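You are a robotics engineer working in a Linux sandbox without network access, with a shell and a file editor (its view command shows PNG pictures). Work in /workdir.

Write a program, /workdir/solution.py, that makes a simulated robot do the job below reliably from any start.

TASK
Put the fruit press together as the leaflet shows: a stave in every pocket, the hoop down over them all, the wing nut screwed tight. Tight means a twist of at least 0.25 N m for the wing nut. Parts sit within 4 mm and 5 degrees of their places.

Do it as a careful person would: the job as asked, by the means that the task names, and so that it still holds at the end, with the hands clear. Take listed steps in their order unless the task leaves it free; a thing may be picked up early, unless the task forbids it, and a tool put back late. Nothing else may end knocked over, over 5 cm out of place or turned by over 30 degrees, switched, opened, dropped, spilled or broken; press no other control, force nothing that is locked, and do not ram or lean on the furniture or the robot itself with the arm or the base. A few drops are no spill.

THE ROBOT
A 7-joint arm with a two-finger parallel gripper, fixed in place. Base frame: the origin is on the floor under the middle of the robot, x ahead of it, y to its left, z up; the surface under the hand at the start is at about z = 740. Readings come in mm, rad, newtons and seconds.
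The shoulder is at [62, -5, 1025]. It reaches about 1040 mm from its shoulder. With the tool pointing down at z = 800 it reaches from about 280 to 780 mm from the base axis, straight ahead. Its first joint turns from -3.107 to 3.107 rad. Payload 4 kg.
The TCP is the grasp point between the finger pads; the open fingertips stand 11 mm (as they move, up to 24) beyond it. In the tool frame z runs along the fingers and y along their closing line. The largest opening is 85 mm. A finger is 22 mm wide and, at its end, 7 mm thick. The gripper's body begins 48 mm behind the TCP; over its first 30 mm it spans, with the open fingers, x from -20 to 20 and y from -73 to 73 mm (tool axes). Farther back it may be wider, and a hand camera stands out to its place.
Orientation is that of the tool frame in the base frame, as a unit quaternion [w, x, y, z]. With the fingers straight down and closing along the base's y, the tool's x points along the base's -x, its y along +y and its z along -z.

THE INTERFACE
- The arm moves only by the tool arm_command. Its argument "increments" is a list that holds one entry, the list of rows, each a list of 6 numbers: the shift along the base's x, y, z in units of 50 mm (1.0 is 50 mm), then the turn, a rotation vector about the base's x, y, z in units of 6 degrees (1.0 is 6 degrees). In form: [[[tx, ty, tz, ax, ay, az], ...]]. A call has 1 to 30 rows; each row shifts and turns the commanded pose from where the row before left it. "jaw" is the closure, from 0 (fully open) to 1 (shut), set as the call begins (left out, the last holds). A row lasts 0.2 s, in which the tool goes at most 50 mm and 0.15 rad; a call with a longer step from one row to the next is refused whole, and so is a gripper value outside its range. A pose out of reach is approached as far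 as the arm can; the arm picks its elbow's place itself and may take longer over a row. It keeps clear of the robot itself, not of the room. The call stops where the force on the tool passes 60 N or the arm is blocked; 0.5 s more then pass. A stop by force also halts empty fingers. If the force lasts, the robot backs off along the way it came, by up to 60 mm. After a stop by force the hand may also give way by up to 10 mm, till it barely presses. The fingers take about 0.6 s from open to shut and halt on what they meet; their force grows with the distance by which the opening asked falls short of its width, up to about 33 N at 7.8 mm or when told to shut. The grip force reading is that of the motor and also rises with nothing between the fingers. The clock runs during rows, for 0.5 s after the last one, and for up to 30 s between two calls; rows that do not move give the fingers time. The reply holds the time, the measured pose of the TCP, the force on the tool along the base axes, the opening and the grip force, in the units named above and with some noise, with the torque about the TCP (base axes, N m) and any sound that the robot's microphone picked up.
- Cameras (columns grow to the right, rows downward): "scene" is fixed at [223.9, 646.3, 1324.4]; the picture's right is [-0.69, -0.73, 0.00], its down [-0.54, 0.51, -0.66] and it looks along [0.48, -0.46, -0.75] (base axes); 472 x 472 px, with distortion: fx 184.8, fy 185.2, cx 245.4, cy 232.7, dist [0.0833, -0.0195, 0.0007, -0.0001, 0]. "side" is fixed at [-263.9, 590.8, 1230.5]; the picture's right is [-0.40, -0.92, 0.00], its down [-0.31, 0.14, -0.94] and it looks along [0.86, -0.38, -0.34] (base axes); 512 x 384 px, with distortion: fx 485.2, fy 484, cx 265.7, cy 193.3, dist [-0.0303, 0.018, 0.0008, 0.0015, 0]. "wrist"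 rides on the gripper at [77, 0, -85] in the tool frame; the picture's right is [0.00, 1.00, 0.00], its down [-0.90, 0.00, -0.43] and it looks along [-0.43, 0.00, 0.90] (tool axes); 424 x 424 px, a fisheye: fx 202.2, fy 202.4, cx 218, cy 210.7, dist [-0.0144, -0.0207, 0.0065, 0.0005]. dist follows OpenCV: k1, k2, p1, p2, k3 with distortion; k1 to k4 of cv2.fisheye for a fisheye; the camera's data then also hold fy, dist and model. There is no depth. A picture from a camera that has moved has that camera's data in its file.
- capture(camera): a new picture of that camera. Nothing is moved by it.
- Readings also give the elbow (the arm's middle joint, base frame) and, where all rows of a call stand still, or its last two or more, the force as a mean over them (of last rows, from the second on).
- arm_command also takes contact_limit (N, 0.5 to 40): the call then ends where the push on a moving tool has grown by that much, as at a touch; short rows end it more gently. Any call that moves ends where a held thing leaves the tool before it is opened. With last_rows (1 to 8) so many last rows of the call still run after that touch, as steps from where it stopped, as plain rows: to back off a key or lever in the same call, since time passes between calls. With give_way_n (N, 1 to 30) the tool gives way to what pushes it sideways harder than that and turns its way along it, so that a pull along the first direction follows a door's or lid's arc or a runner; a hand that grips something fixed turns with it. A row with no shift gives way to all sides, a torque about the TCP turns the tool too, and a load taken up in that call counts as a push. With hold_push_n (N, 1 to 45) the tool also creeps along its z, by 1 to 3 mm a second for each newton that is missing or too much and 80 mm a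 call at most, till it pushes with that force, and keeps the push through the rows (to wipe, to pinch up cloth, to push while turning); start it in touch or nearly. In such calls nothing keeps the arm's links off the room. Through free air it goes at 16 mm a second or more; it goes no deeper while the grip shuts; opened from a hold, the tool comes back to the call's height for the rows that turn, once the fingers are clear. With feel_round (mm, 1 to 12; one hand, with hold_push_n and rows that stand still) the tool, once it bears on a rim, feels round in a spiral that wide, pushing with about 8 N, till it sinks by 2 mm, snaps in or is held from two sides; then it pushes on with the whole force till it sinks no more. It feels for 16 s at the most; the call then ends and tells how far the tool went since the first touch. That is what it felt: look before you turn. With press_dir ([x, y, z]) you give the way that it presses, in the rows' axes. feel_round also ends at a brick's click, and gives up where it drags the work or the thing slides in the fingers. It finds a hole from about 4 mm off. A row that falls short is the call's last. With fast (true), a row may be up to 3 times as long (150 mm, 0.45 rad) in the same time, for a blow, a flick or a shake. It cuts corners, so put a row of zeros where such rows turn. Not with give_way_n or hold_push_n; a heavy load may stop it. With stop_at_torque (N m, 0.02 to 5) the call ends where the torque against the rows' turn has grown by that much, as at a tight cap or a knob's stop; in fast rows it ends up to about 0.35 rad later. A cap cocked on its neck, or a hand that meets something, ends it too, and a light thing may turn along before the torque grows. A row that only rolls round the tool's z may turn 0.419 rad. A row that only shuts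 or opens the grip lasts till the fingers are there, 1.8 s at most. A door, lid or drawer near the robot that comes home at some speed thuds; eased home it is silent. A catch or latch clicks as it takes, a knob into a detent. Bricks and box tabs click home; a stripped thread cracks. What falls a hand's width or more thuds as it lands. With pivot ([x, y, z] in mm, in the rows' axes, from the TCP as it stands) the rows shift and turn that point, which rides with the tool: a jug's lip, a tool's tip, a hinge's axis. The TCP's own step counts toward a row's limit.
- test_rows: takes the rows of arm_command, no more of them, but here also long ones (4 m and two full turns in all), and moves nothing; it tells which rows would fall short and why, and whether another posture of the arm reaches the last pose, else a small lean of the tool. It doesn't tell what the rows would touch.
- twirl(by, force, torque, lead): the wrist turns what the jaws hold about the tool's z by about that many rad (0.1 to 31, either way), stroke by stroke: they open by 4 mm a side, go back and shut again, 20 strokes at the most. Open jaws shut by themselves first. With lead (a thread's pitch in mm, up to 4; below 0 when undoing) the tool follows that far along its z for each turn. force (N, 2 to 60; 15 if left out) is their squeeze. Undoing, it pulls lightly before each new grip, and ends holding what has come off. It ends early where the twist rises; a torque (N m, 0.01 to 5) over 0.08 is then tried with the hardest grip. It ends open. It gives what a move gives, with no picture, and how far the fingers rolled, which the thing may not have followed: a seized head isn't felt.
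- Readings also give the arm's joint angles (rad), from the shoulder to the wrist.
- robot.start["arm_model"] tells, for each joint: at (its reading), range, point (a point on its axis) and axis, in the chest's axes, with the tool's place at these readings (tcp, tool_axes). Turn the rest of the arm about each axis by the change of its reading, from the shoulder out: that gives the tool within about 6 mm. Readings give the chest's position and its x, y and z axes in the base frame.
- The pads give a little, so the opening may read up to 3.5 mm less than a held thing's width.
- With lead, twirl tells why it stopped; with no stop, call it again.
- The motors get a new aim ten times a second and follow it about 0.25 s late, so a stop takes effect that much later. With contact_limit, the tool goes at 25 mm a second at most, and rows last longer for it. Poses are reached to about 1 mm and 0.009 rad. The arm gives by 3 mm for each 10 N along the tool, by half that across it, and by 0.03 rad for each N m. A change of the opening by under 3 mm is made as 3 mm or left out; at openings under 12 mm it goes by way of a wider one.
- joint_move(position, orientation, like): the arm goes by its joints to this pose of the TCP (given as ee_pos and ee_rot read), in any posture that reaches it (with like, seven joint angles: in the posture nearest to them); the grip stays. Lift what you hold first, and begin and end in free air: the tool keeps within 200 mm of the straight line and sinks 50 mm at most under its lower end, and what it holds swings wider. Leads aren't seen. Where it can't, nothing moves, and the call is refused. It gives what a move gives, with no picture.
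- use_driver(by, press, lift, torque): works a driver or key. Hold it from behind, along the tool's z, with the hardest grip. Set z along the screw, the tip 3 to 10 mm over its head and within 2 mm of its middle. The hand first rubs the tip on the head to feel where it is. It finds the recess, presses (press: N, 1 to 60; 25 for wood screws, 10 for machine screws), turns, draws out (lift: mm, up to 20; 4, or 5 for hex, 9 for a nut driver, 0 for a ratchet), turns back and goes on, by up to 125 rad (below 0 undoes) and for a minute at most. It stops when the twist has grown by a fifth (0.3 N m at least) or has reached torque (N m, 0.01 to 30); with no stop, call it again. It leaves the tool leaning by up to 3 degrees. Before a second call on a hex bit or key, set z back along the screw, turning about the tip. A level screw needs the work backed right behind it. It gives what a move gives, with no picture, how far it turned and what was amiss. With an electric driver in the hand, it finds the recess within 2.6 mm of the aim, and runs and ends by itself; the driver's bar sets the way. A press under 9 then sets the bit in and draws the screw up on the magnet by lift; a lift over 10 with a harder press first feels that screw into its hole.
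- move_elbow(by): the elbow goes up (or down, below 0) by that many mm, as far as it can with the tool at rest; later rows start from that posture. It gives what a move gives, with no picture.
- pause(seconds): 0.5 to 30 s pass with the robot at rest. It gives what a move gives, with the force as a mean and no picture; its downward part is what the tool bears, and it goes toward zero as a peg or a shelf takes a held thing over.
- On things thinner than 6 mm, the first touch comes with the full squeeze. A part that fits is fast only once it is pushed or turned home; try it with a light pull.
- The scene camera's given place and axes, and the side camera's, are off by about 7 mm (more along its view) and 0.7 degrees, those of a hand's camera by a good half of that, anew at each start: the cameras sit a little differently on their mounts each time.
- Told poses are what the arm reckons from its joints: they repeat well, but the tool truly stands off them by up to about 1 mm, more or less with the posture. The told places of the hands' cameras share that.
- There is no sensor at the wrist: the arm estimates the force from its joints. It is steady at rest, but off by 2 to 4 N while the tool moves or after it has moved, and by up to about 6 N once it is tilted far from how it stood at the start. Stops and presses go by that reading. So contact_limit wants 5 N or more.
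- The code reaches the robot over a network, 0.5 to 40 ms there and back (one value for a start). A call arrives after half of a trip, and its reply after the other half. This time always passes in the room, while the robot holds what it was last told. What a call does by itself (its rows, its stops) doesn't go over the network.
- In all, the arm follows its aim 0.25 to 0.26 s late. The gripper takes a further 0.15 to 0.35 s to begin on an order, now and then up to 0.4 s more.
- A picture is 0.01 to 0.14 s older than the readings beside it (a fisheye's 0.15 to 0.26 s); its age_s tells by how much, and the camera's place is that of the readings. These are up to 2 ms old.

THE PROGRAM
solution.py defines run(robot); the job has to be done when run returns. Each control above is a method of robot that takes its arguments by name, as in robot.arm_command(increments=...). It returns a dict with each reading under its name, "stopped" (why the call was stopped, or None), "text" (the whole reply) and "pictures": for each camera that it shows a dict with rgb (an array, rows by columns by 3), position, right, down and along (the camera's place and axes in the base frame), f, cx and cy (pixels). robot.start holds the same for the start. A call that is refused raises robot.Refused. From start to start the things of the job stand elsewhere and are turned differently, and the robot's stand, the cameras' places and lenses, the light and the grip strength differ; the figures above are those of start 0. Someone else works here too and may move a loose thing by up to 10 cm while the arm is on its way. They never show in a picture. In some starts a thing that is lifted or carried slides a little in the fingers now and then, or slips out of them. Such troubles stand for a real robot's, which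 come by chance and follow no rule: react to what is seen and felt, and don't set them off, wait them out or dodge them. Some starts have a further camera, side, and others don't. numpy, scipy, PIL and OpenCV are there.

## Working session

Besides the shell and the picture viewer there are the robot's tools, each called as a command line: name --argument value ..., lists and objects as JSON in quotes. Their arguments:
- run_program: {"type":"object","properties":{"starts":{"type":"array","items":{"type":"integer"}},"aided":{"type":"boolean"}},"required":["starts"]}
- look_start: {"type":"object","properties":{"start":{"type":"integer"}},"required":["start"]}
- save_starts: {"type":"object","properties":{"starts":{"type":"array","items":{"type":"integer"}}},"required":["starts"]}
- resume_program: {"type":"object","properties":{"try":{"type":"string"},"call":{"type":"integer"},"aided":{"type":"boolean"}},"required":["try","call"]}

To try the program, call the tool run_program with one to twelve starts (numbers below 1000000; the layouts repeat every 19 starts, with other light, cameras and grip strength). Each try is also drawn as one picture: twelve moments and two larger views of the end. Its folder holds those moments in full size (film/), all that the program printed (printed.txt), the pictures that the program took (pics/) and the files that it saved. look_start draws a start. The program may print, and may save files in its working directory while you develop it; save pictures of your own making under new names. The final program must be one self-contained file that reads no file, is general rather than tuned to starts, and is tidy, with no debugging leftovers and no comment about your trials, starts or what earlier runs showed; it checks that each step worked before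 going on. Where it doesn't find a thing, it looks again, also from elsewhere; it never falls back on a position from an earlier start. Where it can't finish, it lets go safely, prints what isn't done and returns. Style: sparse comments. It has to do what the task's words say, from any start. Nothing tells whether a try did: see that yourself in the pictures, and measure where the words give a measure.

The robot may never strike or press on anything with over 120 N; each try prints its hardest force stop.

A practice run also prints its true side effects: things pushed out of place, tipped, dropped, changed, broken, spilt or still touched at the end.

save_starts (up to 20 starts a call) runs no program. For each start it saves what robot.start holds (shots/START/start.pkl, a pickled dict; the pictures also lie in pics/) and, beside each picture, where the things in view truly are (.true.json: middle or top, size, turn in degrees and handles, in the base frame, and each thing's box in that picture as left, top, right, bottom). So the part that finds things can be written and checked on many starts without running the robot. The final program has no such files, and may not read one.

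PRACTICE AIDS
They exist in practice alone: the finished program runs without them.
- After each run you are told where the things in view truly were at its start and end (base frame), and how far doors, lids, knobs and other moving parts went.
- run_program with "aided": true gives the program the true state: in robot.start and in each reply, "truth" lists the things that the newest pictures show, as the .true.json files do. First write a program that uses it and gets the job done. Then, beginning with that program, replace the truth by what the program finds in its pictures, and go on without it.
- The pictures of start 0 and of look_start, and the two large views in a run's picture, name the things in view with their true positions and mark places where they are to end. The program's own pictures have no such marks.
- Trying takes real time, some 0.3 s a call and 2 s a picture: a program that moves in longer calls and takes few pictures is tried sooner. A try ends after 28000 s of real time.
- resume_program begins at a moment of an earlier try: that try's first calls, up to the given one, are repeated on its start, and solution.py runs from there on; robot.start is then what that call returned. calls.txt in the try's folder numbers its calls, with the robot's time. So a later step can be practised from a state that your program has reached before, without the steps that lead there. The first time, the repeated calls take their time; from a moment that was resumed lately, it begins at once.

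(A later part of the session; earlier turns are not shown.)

```bash
cd /workdir; ls; wc -l src/*.py dev/*.py; cat src/a_basics.py src/b_solids.py
```

```text
__pycache__
bak
build.sh
cache
dev
n.sh
p.sh
par.sh
pics
runs
shots
solution.py
src
start0
v
   114 src/a_basics.py
   177 src/b_solids.py
   142 src/c_arm.py
   150 src/d_view.py
   119 src/e_base.py
   258 src/f_parts.py
   201 src/g_cell.py
   509 src/h_job.py
    46 dev/cal1.py
    16 dev/cal2.py
    42 dev/cal3.py
    49 dev/cam.py
    25 dev/collect.py
    40 dev/common.py
    47 dev/dims.py
    47 dev/drop.py
    34 dev/e1.py
    39 dev/e2.py
    16 dev/e3.py
    33 dev/e4.py
    27 dev/e5.py
    43 dev/e6.py
     4 dev/e7.py
     4 dev/ed.py
    26 dev/exp_head.py
    23 dev/fault.py
    45 dev/fit0.py
    18 dev/fitlib.py
    26 dev/lay.py
    23 dev/mc.py
    32 dev/record.py
    14 dev/replay.py
    19 dev/scenes.py
  1671 dev/sol.py
    30 dev/spy.py
    13 dev/t1.py
    11 dev/t2.py
    30 dev/t3.py
    20 dev/t4.py
    21 dev/t5.py
    13 dev/t6.py
    22 dev/t7.py
    63 dev/util.py
  4302 total
"""Assembles the fruit press: strainer, press plate, staves, hoop, spacer, washer, wing nut."""
import contextlib
import functools
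import itertools
from dataclasses import dataclass

import cv2
import numpy as np
from numpy import cos, pi, radians, sin
from numpy.linalg import norm
from scipy.ndimage import binary_dilation, gaussian_filter, gaussian_filter1d, map_coordinates, maximum_filter, spline_filter
from scipy.optimize import least_squares
from scipy.spatial.transform import Rotation

# Lengths in mm, angles in rad, all in the base frame unless named otherwise.
UP = np.array([0., 0., 1.])
ALL_ROUND = np.arange(0, 2 * pi, pi / 15)
TABLE = 740.
PLATFORM = TABLE + 52
ROD_TOP = TABLE + 186
POCKET_R, POCKET_HALF = 57.9, (5.75, 14.25)


class Trouble(Exception):
    """A step did not work out, and may be tried again."""


class Impasse(Exception):
    """The job cannot go on."""


def turn(vector):
    return Rotation.from_rotvec(vector).as_matrix()


def turn_vector(matrix):
    return Rotation.from_matrix(matrix).as_rotvec()


def rot_z(angle):
    return np.array([[cos(angle), -sin(angle), 0], [sin(angle), cos(angle), 0], [0, 0, 1.]])


def rot_y(angle):
    return np.array([[cos(angle), 0, sin(angle)], [0, 1., 0], [-sin(angle), 0, cos(angle)]])


def unit(vector):
    return vector / (norm(vector, axis=-1, keepdims=True) + 1e-12)


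def level(angle):
    return np.stack([cos(angle), sin(angle), 0 * np.asarray(angle, float)], -1)


def bearing(vector):
    return np.arctan2(vector[1], vector[0])


def wrap(angle, period=2 * pi):
    return (angle + period / 2) % period - period / 2


def at_height(point, z):
    return np.array([point[0], point[1], z], float)


@dataclass
class Pose:
    p: np.ndarray
    R: np.ndarray

    def __call__(self, points):
        return np.asarray(points, float) @ self.R.T + self.p

    def __mul__(self, other):
        return Pose(self(other.p), self.R @ other.R)

    def inverse(self):
        return Pose(-self.R.T @ self.p, self.R.T)

    def shifted(self, by):
        return Pose(self.p + by, self.R)

    def turned(self, vector, about):
        R = turn(vector)
        return Pose(about + R @ (self.p - about), R @ self.R)

    def nudged(self, step):
        """Moved in its own axes; the turn is scaled so that 1 is 1 mm at 100 mm."""
        return self * Pose(np.asarray(step[:3], float), turn(np.asarray(step[3:6]) / 100))

    @property
    def yaw(self):
        return bearing(self.R[:, 0])

    @property
    def tilt(self):
        return np.arccos(np.clip(self.R[2, 2], -1, 1))


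def upright(point, yaw=0.):
    return Pose(np.array(point, float), rot_z(yaw))


def spun(pose, yaw):
    return pose * upright([0, 0, 0], yaw)


def hand_axes(heading, lean=0.):
    """Fingers down, camera looking along the heading; a positive lean lowers the camera."""
    return rot_z(heading) @ rot_y(pi - lean)


def slab_distance(over):
    return norm(np.maximum(over, 0), axis=-1) + np.minimum(over.max(-1), 0)


def spread(low, high, gap):
    return np.linspace(low, high, int(np.ceil((high - low) / gap)) + 1)


def lattice(axes, halves, step):
    """Shifts along the given axes, in even steps to either side."""
    steps = [np.arange(-(half // step), half // step + 1) * step for half in halves]
    return np.array(list(itertools.product(*steps))) @ np.array(axes)


def circle(radius, z, gap=4.):
    """Points and tangents."""
    out = level(np.linspace(0, 2 * pi, int(12 + 2 * pi * radius / gap), endpoint=False))
    return radius * out + z * UP, np.cross(UP, out)


@dataclass
class Tube:
    radius: float
    bottom: float
    top: float
    bore: float = 0.

    def distance(self, points):
        r, z = np.hypot(points[..., 0], points[..., 1]), points[..., 2]
        radial = np.maximum(r - self.radius, self.bore - r) if self.bore else r - self.radius
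        return slab_distance(np.stack([radial, np.maximum(self.bottom - z, z - self.top)], -1))

    def blocks(self, points, eye, grow):
        ray = eye - points + 1e-9
        ends = ([self.bottom - grow, self.top + grow] - points[:, 2:]) / ray[:, 2:]
        first, last = np.clip(np.sort(ends, 1), 0, 1).T
        nearest = np.clip(-(points * ray)[:, :2].sum(1) / (ray[:, :2] ** 2).sum(1), first, last)
        r = norm(points[:, :2] + np.array([nearest, first, last])[..., None] * ray[:, :2], axis=-1)
        return (first < last) & (r[0] < self.radius + grow) & (r.max(0) > self.bore - grow)

    def edges(self, eye):
        lines = [circle(self.radius, z) for z in (self.bottom, self.top)]
        if self.bore:
            lines.append(circle(self.bore, self.top if eye[2] > (self.bottom + self.top) / 2 else self.bottom))
        away = np.hypot(eye[0], eye[1])
        if away > 1.5 * self.radius:
            heights = np.arange(self.bottom + 3, self.top - 2.5, 3)[:, None] * UP
            for side in (-1, 1):
                out = level(bearing(eye) + side * np.arccos(self.radius / away))
                lines.append((self.radius * out + heights, UP + 0 * heights))
        return lines

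    def skin(self, gap):
        return np.concatenate([circle(self.radius, z, gap)[0] for z in spread(self.bottom, self.top, gap)]
                              + [circle(r, z, gap)[0] for r in spread(self.bore, self.radius, gap)[:-1]
                                 for z in (self.bottom, self.top)])


@dataclass
class Box:
    centre: tuple
    size: tuple
    yaw: float = 0.

    def distance(self, points):
        return slab_distance(abs((points - self.centre) @ rot_z(self.yaw)) - np.array(self.size) / 2)

    def blocks(self, points, eye, grow):
        R, half = rot_z(self.yaw), np.array(self.size) / 2 + grow
        ends = (np.array([-half, half])[:, None] - (points - self.centre) @ R) / ((eye - points) @ R + 1e-9)
        return np.maximum(ends.min(0).max(1), 0) < np.minimum(ends.max(0).min(1), 1)

    def edges(self, eye):
        lines, R = [], rot_z(self.yaw)
        for axis, a, b in itertools.product(range(3), (-.5, .5), (-.5, .5)):
            count = int(np.clip(self.size[axis] / 2.5, 3, 24))
            local = np.roll(np.c_[(np.arange(count) + 1) / (count + 1) - .5, [[a, b]] * count], axis, 1)
            lines.append((local * self.size @ R.T + self.centre, np.tile(R[:, axis], (count, 1))))
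        return lines

    def skin(self, gap):
        local = np.array(list(itertools.product(*(spread(-side / 2, side / 2, gap) for side in self.size))))
        return local[(abs(local) > np.array(self.size) / 2 - .01).any(1)] @ rot_z(self.yaw).T + self.centre


@dataclass(eq=False)
class Body:
    """Solids in their own frame, at a pose."""
    solids: list
    pose: Pose
    rising = False

    def at(self, pose):
        return type(self)(self.solids, pose)

    def distance(self, points):
        local = self.pose.inverse()(points)
        return np.min([solid.distance(local) for solid in self.solids], 0)

    def hides(self, points, eye, grow=-.15):
        low, high = self.bounds
        ray, middle = eye - points, self.middle - points
        nearest = np.clip((middle * ray).sum(-1) / (ray * ray).sum(-1), 0, 1)
        hidden = norm(middle - nearest[:, None] * ray, axis=-1) < norm(high - low) / 2 + 4
        if hidden.any():
            back = self.pose.inverse()
            near, eye = back(points[hidden]), back(eye)
            hidden[hidden] = np.any([solid.blocks(near, eye, grow) for solid in self.solids], 0)
        return hidden

    def edges(self, eye):
        """Points and tangents, in the body's frame, of the edges that show from an eye."""
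        lines = [line for solid in self.solids for line in solid.edges(self.pose.inverse()(eye))]
        points, tangents = (np.concatenate(column) for column in zip(*lines))
        shown = ~self.hides(self.pose(points), eye)
        return points[shown], tangents[shown]

    def skin(self, gap=6.):
        return self.pose(np.concatenate([solid.skin(gap) for solid in self.solids]))

    def filling(self):
        points = self.middle + lattice(np.eye(3), np.ptp(self.bounds, axis=0) / 2, 2.5)
        return points[self.distance(points) < 0]

    def bounds(self):
        points = self.skin(30)
        return points.min(0), points.max(0)

    @property
    def middle(self):
        return np.mean(self.bounds, 0)


def fingertip(width):
    """How far the fingertips stand beyond the TCP."""
    return np.sqrt(57.1 ** 2 - (width / 2 - 5.3) ** 2) - 32.5


def gripper_solids(width):
    """Palm, links and fingers in the tool frame."""
    gap, tip, knee = width / 2, fingertip(width), 64 + 9 * width / 85
    solids = [Box((0, 0, -66), (40, 76, 38))]
    for side in (-1, 1):
        solids += [Box((0, side * (gap + 3.5), tip - 19), (22, 7, 38)),
                   Box((0, side * (gap + 10), tip - 24), (17, 7, 34)),
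                   Box((0, side * (gap + 16), tip - 45), (30, 32, 18)),
                   Box((0, side * (gap + 12 + knee) / 2, tip - 76), (30, knee - gap - 12, 44))]
    return solids


WRIST = [Tube(39, -215, -82), Tube(48, -340, -215), Box((-44, 0, -99), (24, 28, 46)),
         Box((83, 0, -96), (34, 28, 36)), Box((55, 0, -110), (36, 12, 24)), Box((58, 0, -146), (48, 98, 32))]
SHEET = [Box((-148.5, 0, 0), (297, 420, .5))]
SHAPES = {
    "strainer": [Tube(50, 0, 3, 12), Tube(12, 3, 16, 7)],
    "press plate": [Tube(50, 0, 15, 24), Tube(24, 15, 34, 7)],
    "stave": [Box((0, 0, 52.5), (10, 27, 105))],
    "hoop": [Tube(70, 0, 17, 52)],
    "spacer": [Tube(21, 0, 56, 7.5)],
    "washer": [Tube(15.8, 0, 10, 7.5)],
    "wing nut": [Tube(15, 0, 26, 6.3), *(Box((x, 0, 17.5), (26.5, 11, 15)) for x in (-28, 28))],
    "holder": [Box((0, 0, 15), (100, 230, 30))],
    "leaflet": [Box((-155, 0, -10), (322, 444, 36))],
    "base": [Tube(95.5, -29, -6, 91), Tube(92, -29, -22), Tube(80, -52, -29), Tube(68, -22, 0),
             Box((107, 0, -18.5), (28, 31, 19)), Tube(6, 0, ROD_TOP - PLATFORM)],
}


@functools.lru_cache
def hand_skin(width):
    """Points on the hand in the tool frame, and the room that each of them wants."""
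    points = np.concatenate([solid.skin(6) for solid in gripper_solids(width)] + [solid.skin(12) for solid in WRIST])
    return points, np.interp(-points[:, 2], (0, 40, 90, 300), (0, 1, 4, 12))
```

```bash
cd /workdir; cat src/c_arm.py src/d_view.py
```

```text
class Arm:
    """Motion, with a simple shoulder-elbow-wrist model for choosing postures."""

    def __init__(self, robot):
        self.robot = robot
        model = robot.start["arm_model"]
        joints = np.array(model["point"])
        self.limits = np.array(model["range"])
        self.shoulder = np.array(robot.start["chest position"]) + [*joints[0][:2], joints[1][2]]
        self.upper = norm(joints[3] - joints[1])
        self.fore = norm(joints[5] - joints[3])
        self.hand = norm(model["tcp"] - joints[5])
        self.note(robot.start)
        self.aim = self.pose

    def note(self, reply):
        w, x, y, z = reply["ee_rot"]
        self.reply = reply
        self.pose = Pose(np.array(reply["ee_pos"], float), Rotation.from_quat([x, y, z, w]).as_matrix())
        self.joints = np.array(reply["joint angles"])
        self.width = reply["gripper_width"]
        self.force = np.array(reply["ft_force"], float)
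        self.twist = reply["moment"][2]
        self.stopped = reply["stopped"]

    def forward(self, q):
        R = rot_z(q[0]) @ rot_y(q[1])
        elbow = self.shoulder + self.upper * R[:, 2]
        R = R @ rot_z(-q[2]) @ rot_y(q[3])
        wrist = elbow + self.fore * R[:, 2]
        R = R @ rot_z(-q[4]) @ rot_y(q[5]) @ rot_z(pi - q[6])
        return Pose(wrist + self.hand * R[:, 2], R)

    def stretch(self, pose):
        """How far the wrist is from the end of its reach."""
        return self.upper + self.fore - norm(pose.p - self.hand * pose.R[:, 2] - self.shoulder)

    def posture(self, pose, swivel, flip):
        line = pose.p - self.hand * pose.R[:, 2] - self.shoulder
        span = norm(line)
        along = (self.upper ** 2 - self.fore ** 2 + span ** 2) / (2 * span)
        if abs(along) >= self.upper:
            return None
        line = line / span
        out = turn(swivel * line) @ unit(UP - line[2] * line)
        upper = along * line + np.sqrt(self.upper ** 2 - along ** 2) * out
        ahead = np.sign(upper[:2] @ line[:2])
        q = [bearing(ahead * upper), ahead * np.arccos(upper[2] / self.upper)]
        R = rot_z(q[0]) @ rot_y(q[1])
        fore = R.T @ unit(span * line - upper)
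        q += [-bearing(fore), np.arccos(fore[2])]
        W = (R @ rot_z(-q[2]) @ rot_y(q[3])).T @ pose.R
        q += [-bearing(flip * W[:, 2]), flip * np.arccos(np.clip(W[2, 2], -1, 1)),
              wrap(pi - np.arctan2(flip * W[2, 1], -flip * W[2, 0]))]
        return np.array(q)

    def like(self, pose):
        """The posture at a pose that is nearest to the present one."""
        qs = [self.posture(pose, swivel, np.sign(self.joints[5]) or 1) for swivel in np.linspace(-.9, .9, 13)]
        return min((q for q in qs if q is not None), key=lambda q: norm((q - self.joints)[[0, 2]]), default=None)

    def best_posture(self, poses):
        """(cost, joints at the first pose) for a posture that can pass through all the poses."""
        best = (np.inf, None)
        for swivel, flip in itertools.product((0, .3, -.3, .6, -.6), (1, -1)):
            floor = 1.5 * abs(swivel) + (flip < 0)
            if floor >= best[0]:
                continue
            qs = [self.posture(pose, swivel, flip) for pose in poses]
            if any(q is None for q in qs):
                continue
            qs = np.array(qs)
            room = np.minimum(qs - self.limits[:, 0], self.limits[:, 1] - qs).min(0)
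            bend = abs(qs[:, 5]).min()
            if room.min() < .07 or bend < .2 or abs(np.diff(qs, axis=0)).max(initial=0) > 1.5:
                continue
            tight = np.maximum(0, np.array([.3, .3, .3, .4, .6, .2, .6]) - room).sum()
            cost = floor + 4 * tight + 3 * max(0, .5 - bend) + abs(qs).max(0) @ [0, 0, .5, 0, .2, 0, 0]
            if cost < best[0]:
                best = (cost, qs[0])
        return best

    def within_reach(self, pose, about=None, spare=12.):
        """The pose, tipped toward the robot about a point by as little as the reach asks."""
        about = pose.p if about is None else about
        axis = unit(np.cross(about - self.shoulder, UP))
        for angle in np.arange(0, 1.3, .01):
            tipped = pose.turned(angle * axis, about)
            if self.stretch(tipped) >= spare and self.posture(tipped, 0, 1)[5] < self.limits[5, 1] - .12:
                return tipped
        return pose

    def command(self, rows, **options):
        """Runs rows of (shift, turn vector); False if the arm stopped early."""
        for first in range(0, len(rows), 30):
            part = np.array(rows[first:first + 30], float)
            scaled = part / np.repeat([50, radians(6)], 3)
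            self.note(self.robot.arm_command(increments=[scaled.tolist()], **options))
            passed = [self.aim]
            for row in np.repeat(part / 8, 8, axis=0):
                passed.append(Pose(passed[-1].p + row[:3], turn(row[3:]) @ passed[-1].R))
            self.aim = min(passed, key=self.lag) if self.stopped else passed[-1]
            astray = self.lag(self.aim) > 16
            if astray or "now the measured one" in (self.stopped or ""):
                self.aim = self.pose
            if self.stopped or astray:
                return False
        return True

    def lag(self, pose):
        return norm(pose.p - self.pose.p) + 60 * norm(turn_vector(pose.R @ self.pose.R.T))

    def follow(self, poses, step=30., spin=.1, rest=2, **options):
        rows, last = [], self.aim
        for pose in poses:
            shift, twist = pose.p - last.p, turn_vector(pose.R @ last.R.T)
            count = int(max(1, np.ceil(norm(shift) / step), np.ceil(norm(twist) / spin)))
            rows += [np.r_[shift, twist] / count] * count
            last = pose
        return self.command(rows + [np.zeros(6)] * rest, **options)

    def go(self, pose, **options):
        return self.follow([pose], **options)

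    def jaws(self, width):
        self.command([np.zeros(6)] * 2, jaw=float(np.clip(1 - width / 85, 0, 1)))

    def swing(self, pose, joints):
        """To a pose by the joints; False if the robot finds no way."""
        x, y, z, w = Rotation.from_matrix(pose.R).as_quat().tolist()
        try:
            self.note(self.robot.joint_move(position=pose.p.tolist(), orientation=[w, x, y, z],
                                            like=joints.tolist()))
        except self.robot.Refused:
            return False
        if self.stopped or self.lag(pose) > 16:
            self.aim = self.pose
            raise Trouble(f"the arm stopped: {self.stopped or 'it fell short'}")
        self.aim = pose
        return True


class View:
    """A picture and its camera; one from the hand also knows the tool's pose and the opening."""

    def __init__(self, picture, tool=None, width=85., mount=None):
        u, _, vt = np.linalg.svd(np.array([picture["right"], picture["down"], picture["along"]], float).T)
        self.pose = tool * mount if mount else Pose(np.array(picture["position"], float), u @ vt)
        self.picture, self.tool = picture, tool
        self.gripper = [Body(gripper_solids(width), tool)] if tool else []
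        self.rgb = np.asarray(picture["rgb"], np.float32)
        self.splines = [spline_filter(plane, output=np.float32) for plane in np.moveaxis(self.rgb, -1, 0)]
        self.focal = np.array([picture["f"], picture.get("fy", picture["f"])])
        self.centre = np.array([picture["cx"], picture["cy"]])
        self.dist = np.array(picture.get("dist", np.zeros(5)), float)
        self.fisheye = picture.get("model") == "fisheye"

    def slopes(self):
        soft = cv2.GaussianBlur(self.rgb, (0, 0), .7)
        return [cv2.Sobel(soft, -1, *order, scale=1 / 8) for order in ((1, 0), (0, 1))]

    def project(self, points):
        x, y, z = np.moveaxis((points - self.pose.p) @ self.pose.R, -1, 0)
        if self.fisheye:
            r = np.hypot(x, y) + 1e-9
            t = np.arctan2(r, z)
            gain = t * np.polyval([*self.dist[3::-1], 1], np.minimum(t, 1.3) ** 2) / r
            return np.stack([x * gain, y * gain], -1) * self.focal + self.centre
        k1, k2, p1, p2, k3 = self.dist
        x, y = x / np.maximum(z, 1), y / np.maximum(z, 1)
        r2 = np.minimum(x * x + y * y, 3.5)
        gain = np.polyval([k3, k2, k1, 1], r2)
        return np.stack([x * gain + 2 * p1 * x * y + p2 * (r2 + 2 * x * x),
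                         y * gain + 2 * p2 * x * y + p1 * (r2 + 2 * y * y)], -1) * self.focal + self.centre

    def inside(self, pixels):
        rows, columns = self.rgb.shape[:2]
        ok = (pixels > 2).all(-1) & (pixels < [columns - 3, rows - 3]).all(-1)
        return ok & (norm(pixels - self.centre, axis=-1) < columns / 2 - 10) if self.fisheye else ok

    def shows(self, points, blockers=()):
        """Which of the points are in the picture and not behind anything known."""
        shown = self.inside(self.project(points))
        for body in [*self.gripper, *blockers]:
            shown &= ~body.hides(points, self.pose.p, 1.5)
        return shown

    def outline(self, points):
        """The pixels within the convex hull of some points."""
        hull = cv2.convexHull(self.project(points.reshape(-1, 3)).round().astype(np.int32))
        return cv2.fillConvexPoly(np.zeros(self.rgb.shape[:2], np.uint8), hull, 1) > 0

    def sample(self, points):
        """Colours at a 2-D array of points, and which of them the picture holds."""
        pixels = self.project(points).astype(np.float32)
        return cv2.remap(self.rgb, pixels[..., 0], pixels[..., 1], cv2.INTER_LINEAR), self.inside(pixels)

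    def find_edges(self, points, tangents, reach, rising=False):
        """The picture's edges within reach of the given ones: pixels, normals, strengths.

        With `rising`, only those count that get brighter to the right of the tangent."""
        pixels = self.project(points)
        along = unit(self.project(points + .5 * tangents) - pixels)
        normals = np.c_[-along[:, 1], along[:, 0]]
        steps = np.arange(-reach - 1.5, reach + 1.51, .25)
        spots = (pixels[:, None, None] + steps[:, None, None] * normals[:, None, None]
                 + np.array([-.7, 0, .7])[:, None] * along[:, None, None])
        colours = np.stack([map_coordinates(plane, spots[..., ::-1].T, prefilter=False).T.mean(2)
                            for plane in self.splines], -1)
        slopes = 4 * gaussian_filter1d(colours, 2, axis=1, order=1)[:, 5:-5]
        slope = np.maximum(slopes[..., 0], 0) if rising else norm(slopes, axis=-1)
        steps = steps[5:-5]
        crest = (slope[:, 1:-1] > slope[:, :-2]) & (slope[:, 1:-1] >= slope[:, 2:])
        worth = crest * np.sqrt(slope[:, 1:-1]) * np.exp(-.7 * (steps[1:-1] / reach) ** 2)
        rows, best = np.arange(len(points)), worth.argmax(1) + 1
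        before, top, after = (slope[rows, best + k] for k in (-1, 0, 1))
        offset = steps[best] + .125 * np.clip((before - after) / (before - 2 * top + after - 1e-9), -1, 1)
        return pixels + offset[:, None] * normals, normals, top * crest.any(1)


class Match:
    """A body's edges paired with those of one picture."""

    def __init__(self, view, body, reach, blockers=()):
        points, tangents = body.edges(view.pose.p)
        shown = view.shows(body.pose(points), blockers)
        self.view, self.points, self.share = view, points[shown], shown.sum() / max(len(shown), 1)
        self.pixels, self.normals, strength = view.find_edges(
            body.pose(self.points), tangents[shown] @ body.pose.R.T, reach, body.rising)
        self.weights = np.clip((strength - 2) / 8, 0, 1)

    def misses(self, pose):
        return ((self.view.project(pose(self.points)) - self.pixels) * self.normals).sum(1)


def scan(body, views, shifts, blockers=()):
    """How well the pictures' edges bear a body out at each of many small shifts."""
    total, count = np.zeros(len(shifts)), 0
    for view in views:
        points, tangents = body.edges(view.pose.p)
        shown = view.shows(body.pose(points), blockers)
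        if not shown.any():
            continue
        points, tangents = body.pose(points[shown]), tangents[shown] @ body.pose.R.T
        x, y = unit(view.project(points + .5 * tangents) - view.project(points)).T[..., None]
        pixels = view.project(points + shifts[:, None]).astype(np.float32)
        gx, gy = (cv2.remap(slope, pixels[..., 0], pixels[..., 1], cv2.INTER_LINEAR) for slope in view.slopes)
        strength = np.maximum(norm(gy * x - gx * y, axis=-1) - norm(gx * x + gy * y, axis=-1), 0)
        total, count = total + (strength / (strength + 6)).sum(1), count + len(points)
    return total / max(count, 30)


def softened(misses, reach):
    """Residuals in which wrongly paired edges count little."""
    return np.sign(misses) * np.sqrt(np.log1p((3.5 * misses / reach) ** 2))


def fit(body, views, freedom, reaches=(4, 3, 2, 1.5), blockers=(), frame=None):
    """Draws a body onto the pictures' edges; `freedom` is how far it may be off along and about a frame's axes.

    Returns the moved body and the share of its edges that the pictures bear out."""
    frame, free = frame or body.pose, np.flatnonzero(freedom)
    local = frame.inverse() * body.pose
    basis, x = np.diag(np.array(freedom, float))[free], np.zeros(len(free))
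    for reach in reaches:
        matches = [Match(view, body, reach, blockers) for view in views]
        if sum(len(match.points) for match in matches) < 12:
            return body, 0.

        def residuals(x):
            pose = frame.nudged(x @ basis) * local
            misses = np.concatenate([match.weights * match.misses(pose) for match in matches])
            return np.r_[softened(misses, reach), x]

        x = least_squares(residuals, x, max_nfev=15).x
        body = body.at(frame.nudged(x @ basis) * local)
    borne = [match.weights * np.exp(-match.misses(body.pose) ** 2) for match in matches]
    return body, np.concatenate(borne).mean()


def ground_grid(centre, half, cell, z):
    """Points of a square on a level plane; rows run along y and columns along x."""
    steps = np.arange(-round(half / cell), round(half / cell) + 1) * float(cell)
    x, y = np.meshgrid(steps + centre[0], steps + centre[1])
    return np.stack([x, y, np.full_like(x, z)], -1)


def peak(score):
    return np.unravel_index(np.argmax(score), score.shape)
```

```bash
cd /workdir; cat src/f_parts.py
```

```text
METAL = ("strainer", "hoop", "wing nut")
SLOTS = {f"stave in slot {k + 1}": upright([x, y, 8])
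         for k, (x, y) in enumerate(itertools.product((-30, 30), range(-88, 89, 44)))}
POCKETS = {f"stave in pocket {k + 1}": upright([0, 0, 0], (k + .5) * pi / 5) * upright([POCKET_R, 0, -22])
           for k in range(10)}
HALF_ROUND = np.arange(0, pi, pi / 24)
SURE = .52


def kind(name):
    return "stave" if name.startswith("stave") else name


def is_round(name, pose):
    return kind(name) not in ("stave", "wing nut", "holder") and pose.tilt < .05


def resting(name, R, spot=TABLE * UP):
    """A part in some attitude, on a spot of the table."""
    body = Body(SHAPES[name], Pose(np.zeros(3), R))
    return body.at(Pose(spot - at_height(body.middle, body.bounds[0][2]), R))


def restings(name):
    """The usual ways in which a part rests on the table."""
    lying = rot_y(pi / 2)
    others = {"spacer": [lying], "washer": [lying], "stave": [lying, lying @ rot_z(pi / 2)], "wing nut": [rot_y(pi)]}
    return [resting(name, R) for R in [np.eye(3), *others.get(name, [])]]


def ramp(value, low, high):
    return np.clip((value - low) / (high - low), 0, 1)


def work_area(base):
    """Points on the table top, from the leaflet to the front edge."""
    return base.pose(ground_grid((40, 0), 600, 8, TABLE - PLATFORM)[:, 49:103])


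def table_colour(view, base):
    rgb, seen = view.sample(work_area(base)[17:-17])
    rgb = rgb[seen & ~redness(rgb)]
    return np.median(rgb[rgb[:, 1] >= np.percentile(rgb[:, 1], 55)], 0) if len(rgb) else np.full(3, 220.)


def likeness(rgb, table, metal):
    """How much colours look like bare metal, or like wood or brass."""
    r, g, b = np.moveaxis(np.log((rgb + 8) / (table + 8)), -1, 0)
    warm = ramp(r - b, .08, .2)
    return (r - g < .45) * ((1 - warm) * np.maximum(ramp(-g, .2, .45), ramp(b - r, .04, .1)) if metal else warm)


def material_map(views, points, metal, known):
    """The likeness at a 2-D array of points, by the pictures that show them."""
    total, count = 0, 0
    for view in views:
        rgb, seen = view.sample(points)
        seen[seen] = view.shows(points[seen], known)
        total, count = total + seen * likeness(rgb, table_colour(view, known[0]), metal), count + seen
    return total / (count + .2)


def summits(score, count, apart):
    found = []
    for _ in range(count):
        row, column = peak(score)
        found.append((score[row, column], (row, column)))
        score[max(row - apart, 0):row + apart + 1, max(column - apart, 0):column + apart + 1] = -1
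    return found


def snap(name, body, views, known, half=9.):
    """Fits a part at its height and tilt, from a rough place; returns it and the share borne out."""
    shifts = lattice(np.eye(3)[:2], (half, half), 1.5)
    turns = [0] if is_round(name, body.pose) else np.arange(-2, 3) * half / 180
    tries = [body.at(body.pose.turned(angle * UP, body.middle)) for angle in turns]
    which, where = peak(np.array([scan(guess, views, shifts, known) for guess in tries]))
    return fit(body.at(tries[which].pose.shifted(shifts[where])), views, (3, 3, 0, 0, 0, 6 * (len(turns) > 1)),
               (2.5, 1.5), known, upright(body.middle + shifts[where]))


def candidates(name, body, views, known, centre, half):
    """Where the colours suit a part's widest cross-section, as (how well, part)."""
    (low, high), middle = body.bounds, body.middle
    turns = [0] if is_round(name, body.pose) else HALF_ROUND
    local = ground_grid(middle, norm((high - low)[:2]) / 2 + 12, 3, 0)
    height = max(np.arange(low[2] + 1.5, high[2], 3),
                 key=lambda z: (body.distance(local + z * UP) < 0).sum() - abs(z - middle[2]))
    points = ground_grid(centre, half, 3, height)
    like, scores = material_map(views, points, name in METAL, known).astype(np.float32), []
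    for angle in turns:
        away = body.at(body.pose.turned(angle * UP, middle)).distance(local + height * UP)
        inside, around = away < 0, (away > 4) & (away < 12)
        scores.append(cv2.filter2D(like, -1, inside / inside.sum() - .8 * around / around.sum()))
    for colour, cell in summits(np.max(scores, 0), 3, 8):
        pose = body.pose.turned(turns[np.argmax([score[cell] for score in scores])] * UP, middle)
        yield colour, body.at(pose.shifted(at_height(points[cell] - middle, 0)))


def supported(body, known, slack=0.):
    """Whether a part touches the table or a known thing, and sinks into none of them."""
    def gaps(points):
        return np.min([points[:, 2] - TABLE, *(other.distance(points) for other in known)], 0)

    return gaps(body.skin(4)).min() < 3.5 + slack and (gaps(body.filling[::5]) < -1 - slack).mean() < .2


def plausible(name, body, views, known):
    """Whether a part is supported, and shows in its colour from two sides."""
    points, shares = body.filling[::5], []
    for view in views:
        like = likeness(view.sample(points[None])[0][0], table_colour(view, known[0]), name in METAL)
        shares.append((like * view.shows(points, known)).mean())
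    say('      colours', np.round(shares, 2))
    return sorted(shares)[-2] > .3 and supported(body, known)


def pick_out(name, views, known, centre, half):
    """(part, share) for a part that rests on a square of the table, or (None, 0). `known` begins with the base."""
    best, worth = (None, 0.), .3
    for rest in restings(name):
        for colour, guess in candidates(name, rest, views, known, centre, half):
            if colour > worth:
                body, share = snap(name, guess, views, known)
                say('   cand', name, round(body.pose.tilt, 1), body.pose.p, round(colour, 2), round(share, 2))
                if share > SURE + .08 and share * colour > worth and plausible(name, body, views, known):
                    best, worth = (body, share), share * colour
    return best


def strange_matter(views, cells, metal, known):
    """How much the pictures speak for, or against, a material that nothing known explains, at points in space."""
    total = 0
    for view in views:
        like = likeness(view.rgb, table_colour(view, known[0]), metal)
        covered = explained = ~view.outline(work_area(known[0]))
        for body in [*view.gripper, *known]:
            for solid in body.solids:
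                inside = view.outline(body.pose(solid.skin(12)))
                covered = covered | inside
                if body in view.gripper or inside.any() and like[inside].mean() > .45:
                    explained = explained | binary_dilation(inside)
        votes = np.where(explained, 0, np.where(covered, like, 2.5 * like - 1.5)).astype(np.float32)
        pixels = view.project(cells.reshape(-1, cells.shape[2], 3)).astype(np.float32)
        total = total + cv2.remap(votes, pixels[..., 0], pixels[..., 1], cv2.INTER_LINEAR) * view.inside(pixels)
    total = total.reshape(cells.shape[:3]) / len(views)
    for body in known[1:]:
        near = ((cells > body.bounds[0]) & (cells < body.bounds[1])).all(-1)
        total[near] -= body.distance(cells[near]) < -1.5
    return total


def colour_guesses(body, views, known, centre, metal, rng):
    """Poses of any attitude in which a part fills the space that has its colour."""
    cell, corner = 3., at_height(centre, TABLE - 3) - [171, 171, 0]
    cells = corner + cell * np.moveaxis(np.indices((115, 115, 72)), 0, -1)
    matter = strange_matter(views, cells, metal, known)
    matter[..., 0] = -1
    points = rng.choice(body.filling, 80) - body.middle
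    odds = np.maximum(gaussian_filter(matter, 1), 0).ravel() ** 4 + 1e-12
    turns = Rotation.random(40000, rng)
    places = cells.reshape(-1, 3)[rng.choice(len(odds), len(turns), p=odds / odds.sum())]
    places -= turns.apply(points[rng.integers(len(points), size=len(turns))])
    score = np.full(len(turns), -9.)
    for width, keep in ((0, 4000), (6, 2000), (5, 1000), (4, 600), (3, 400), (2, 200)):
        for _ in range(8 if width else 1):
            moved = places + rng.normal(0, width, places.shape)
            turned = Rotation.from_rotvec(rng.normal(0, width / 30, places.shape)) * turns
            index = (points @ turned.as_matrix().transpose(0, 2, 1) + (moved - corner)[:, None]) / cell
            now = map_coordinates(matter, index.T, order=0, mode="nearest").mean(0)
            better = (now > score)[:, None]
            places, score = np.where(better, moved, places), np.maximum(now, score)
            turns = Rotation.from_quat(np.where(better, turned.as_quat(), turns.as_quat()))
        order = np.argsort(-score)[:keep]
        places, turns, score = places[order], turns[order], score[order]
    say('   colour', score[[0, -1]], places[0])
    return [Pose(place - R @ body.middle, R) for place, R in zip(places, turns.as_matrix())]


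def grain(view, points, known):
    """The edges that nothing known explains, on a level grid, as vectors at twice their normal's angle."""
    rgb, seen = view.sample(points)
    gx, gy = (cv2.Sobel(cv2.GaussianBlur(rgb, (0, 0), .8), -1, *order, scale=1 / 8) for order in ((1, 0), (0, 1)))
    double, strength = np.stack([gx * gx - gy * gy, 2 * gx * gy], -1).sum(2), np.sqrt((gx * gx + gy * gy).sum(2))
    pixels = view.project(points).astype(np.float32)
    seen &= cv2.remap(known, pixels[..., 0], pixels[..., 1], cv2.INTER_NEAREST) == 0
    return unit(double) * (seen * strength / (strength + 4))[..., None]


def outline_guesses(views, known, centre):
    """Poses of a lying stave whose top face the pictures outline, at any height; wood on wood shows no other way."""
    masks = [np.zeros(view.rgb.shape[:2], np.uint8) for view in views]
    for view, mask in zip(views, masks):
        for body in known:
            points, tangents = body.edges(view.pose.p)
            shown = view.shows(body.pose(points), [other for other in known if other is not body])
            ends = view.project(body.pose(points[shown, None] + tangents[shown, None] * [[-4], [4]]))
            cv2.polylines(mask, ends.round().astype(np.int32), False, 1, 3)
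    local, patterns = ground_grid((0, 0), 57, 1.5, 0), []
    for yaw, (roll, wide) in itertools.product(np.arange(0, pi, pi / 36), ((0, 13.5), (pi / 2, 5))):
        along, across = abs(local @ level(yaw)), abs(local @ level(yaw + pi / 2))
        sides = np.exp(-((across - wide) / 1.8) ** 2) * (along < 52.5)
        ends = np.exp(-((along - 52.5) / 1.8) ** 2) * (across < wide)
        patterns.append((yaw, rot_z(yaw) @ rot_y(pi / 2) @ rot_z(roll), 18.5 - wide, (ends - sides) / (ends + sides).sum()))
    guesses = []
    for z in np.arange(TABLE + 10, TABLE + 150, 3):
        points = ground_grid(centre, 180, 1.5, z)
        edges = sum(grain(view, points, mask) for view, mask in zip(views, masks)).astype(np.float32)
        free = np.min([body.distance(points[::3, ::3] - 5 * UP) for body in known], 0) > 1
        for yaw, R, deep, pattern in patterns:
            score = cv2.filter2D(edges @ np.float32([cos(2 * yaw), sin(2 * yaw)]), -1, pattern.astype(np.float32))
            score = maximum_filter(score, 3)[::3, ::3] * free
            middle = points[::3, ::3][peak(score)] - deep * UP
            guesses.append((score.max(), Pose(middle - R @ [0, 0, 52.5], R)))
    return [pose for _, pose in sorted(guesses, key=lambda guess: -guess[0])[:120]]


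def pick_out_tumbled(name, views, known, centre):
    """(part, share) for a part in any attitude and at any height near a spot, or (None, 0)."""
    body, rng = Body(SHAPES[name], upright([0, 0, 0])), np.random.default_rng(len(views))
    shifts = lattice(np.eye(3), (4, 4, 4), 2)

    def settled(poses):
        for pose in poses:
            if supported(body.at(pose), known, 5):
                score = scan(body.at(pose), views, shifts, known)
                yield -score.max(), rng.random(), pose.shifted(shifts[score.argmax()])

    guesses = colour_guesses(body, views, known, centre, name in METAL, rng)
    ranked = sorted(settled(guesses + (outline_guesses(views, known, centre) if name == "stave" else [])))
    for width in (.25, .12):
        ranked = sorted([*ranked, *settled(pose.turned(rng.normal(0, width, 3), pose(body.middle))
                                           for *_, pose in ranked[:10] * 8)])
    fits = [fit(body.at(pose), views, (3, 3, 3, 12, 12, 12), (3, 2, 1.5), known, upright(pose(body.middle)))
            for *_, pose in ranked[:8]]
    say('   tumbled', name, [(f.middle.round(), round(float(np.degrees(f.pose.tilt))), round(float(s), 2)) for f, s in fits[:4]])
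    fits = [(seen, share) for seen, share in fits if share > SURE + .05 and plausible(name, seen, views, known)]
    return max(fits, key=lambda entry: entry[1], default=(None, 0.))


def socketed_stave(socket, views, known):
    """The stave in a slot or pocket, where it may lean or stick up, or None."""
    body = Body(SHAPES["stave"], socket)
    seen, share = fit(body, views, (1, 1, 0, 0, 0, 0), (2, 1.5), known)
    if share > SURE + .14:
        return seen
    heights = np.arange(0, 24, 2.)[:, None] * UP
    leaning = [socket.turned(socket.R @ [x, y, 0], socket([0, 0, 16]))
               for x in np.linspace(-.15, .15, 7) for y in np.linspace(-.16, .16, 9)]
    which, where = peak(np.array([scan(body.at(pose), views, heights, known) for pose in leaning]))
    other, better = fit(body.at(leaning[which].shifted(heights[where])), views, (1, 1, 1, 2, 2, 4), (2, 1.5), known)
    say('   socket', round(share, 2), other.middle, round(float(np.degrees(other.pose.tilt)), 1), round(better, 2))
    staves = [stave for stave in known if stave.solids is body.solids]
    if better > max(share + .06, SURE + .11) and all(stave.distance(other.filling).min() > -2 for stave in staves):
        return other
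    return seen if share > SURE else None
```

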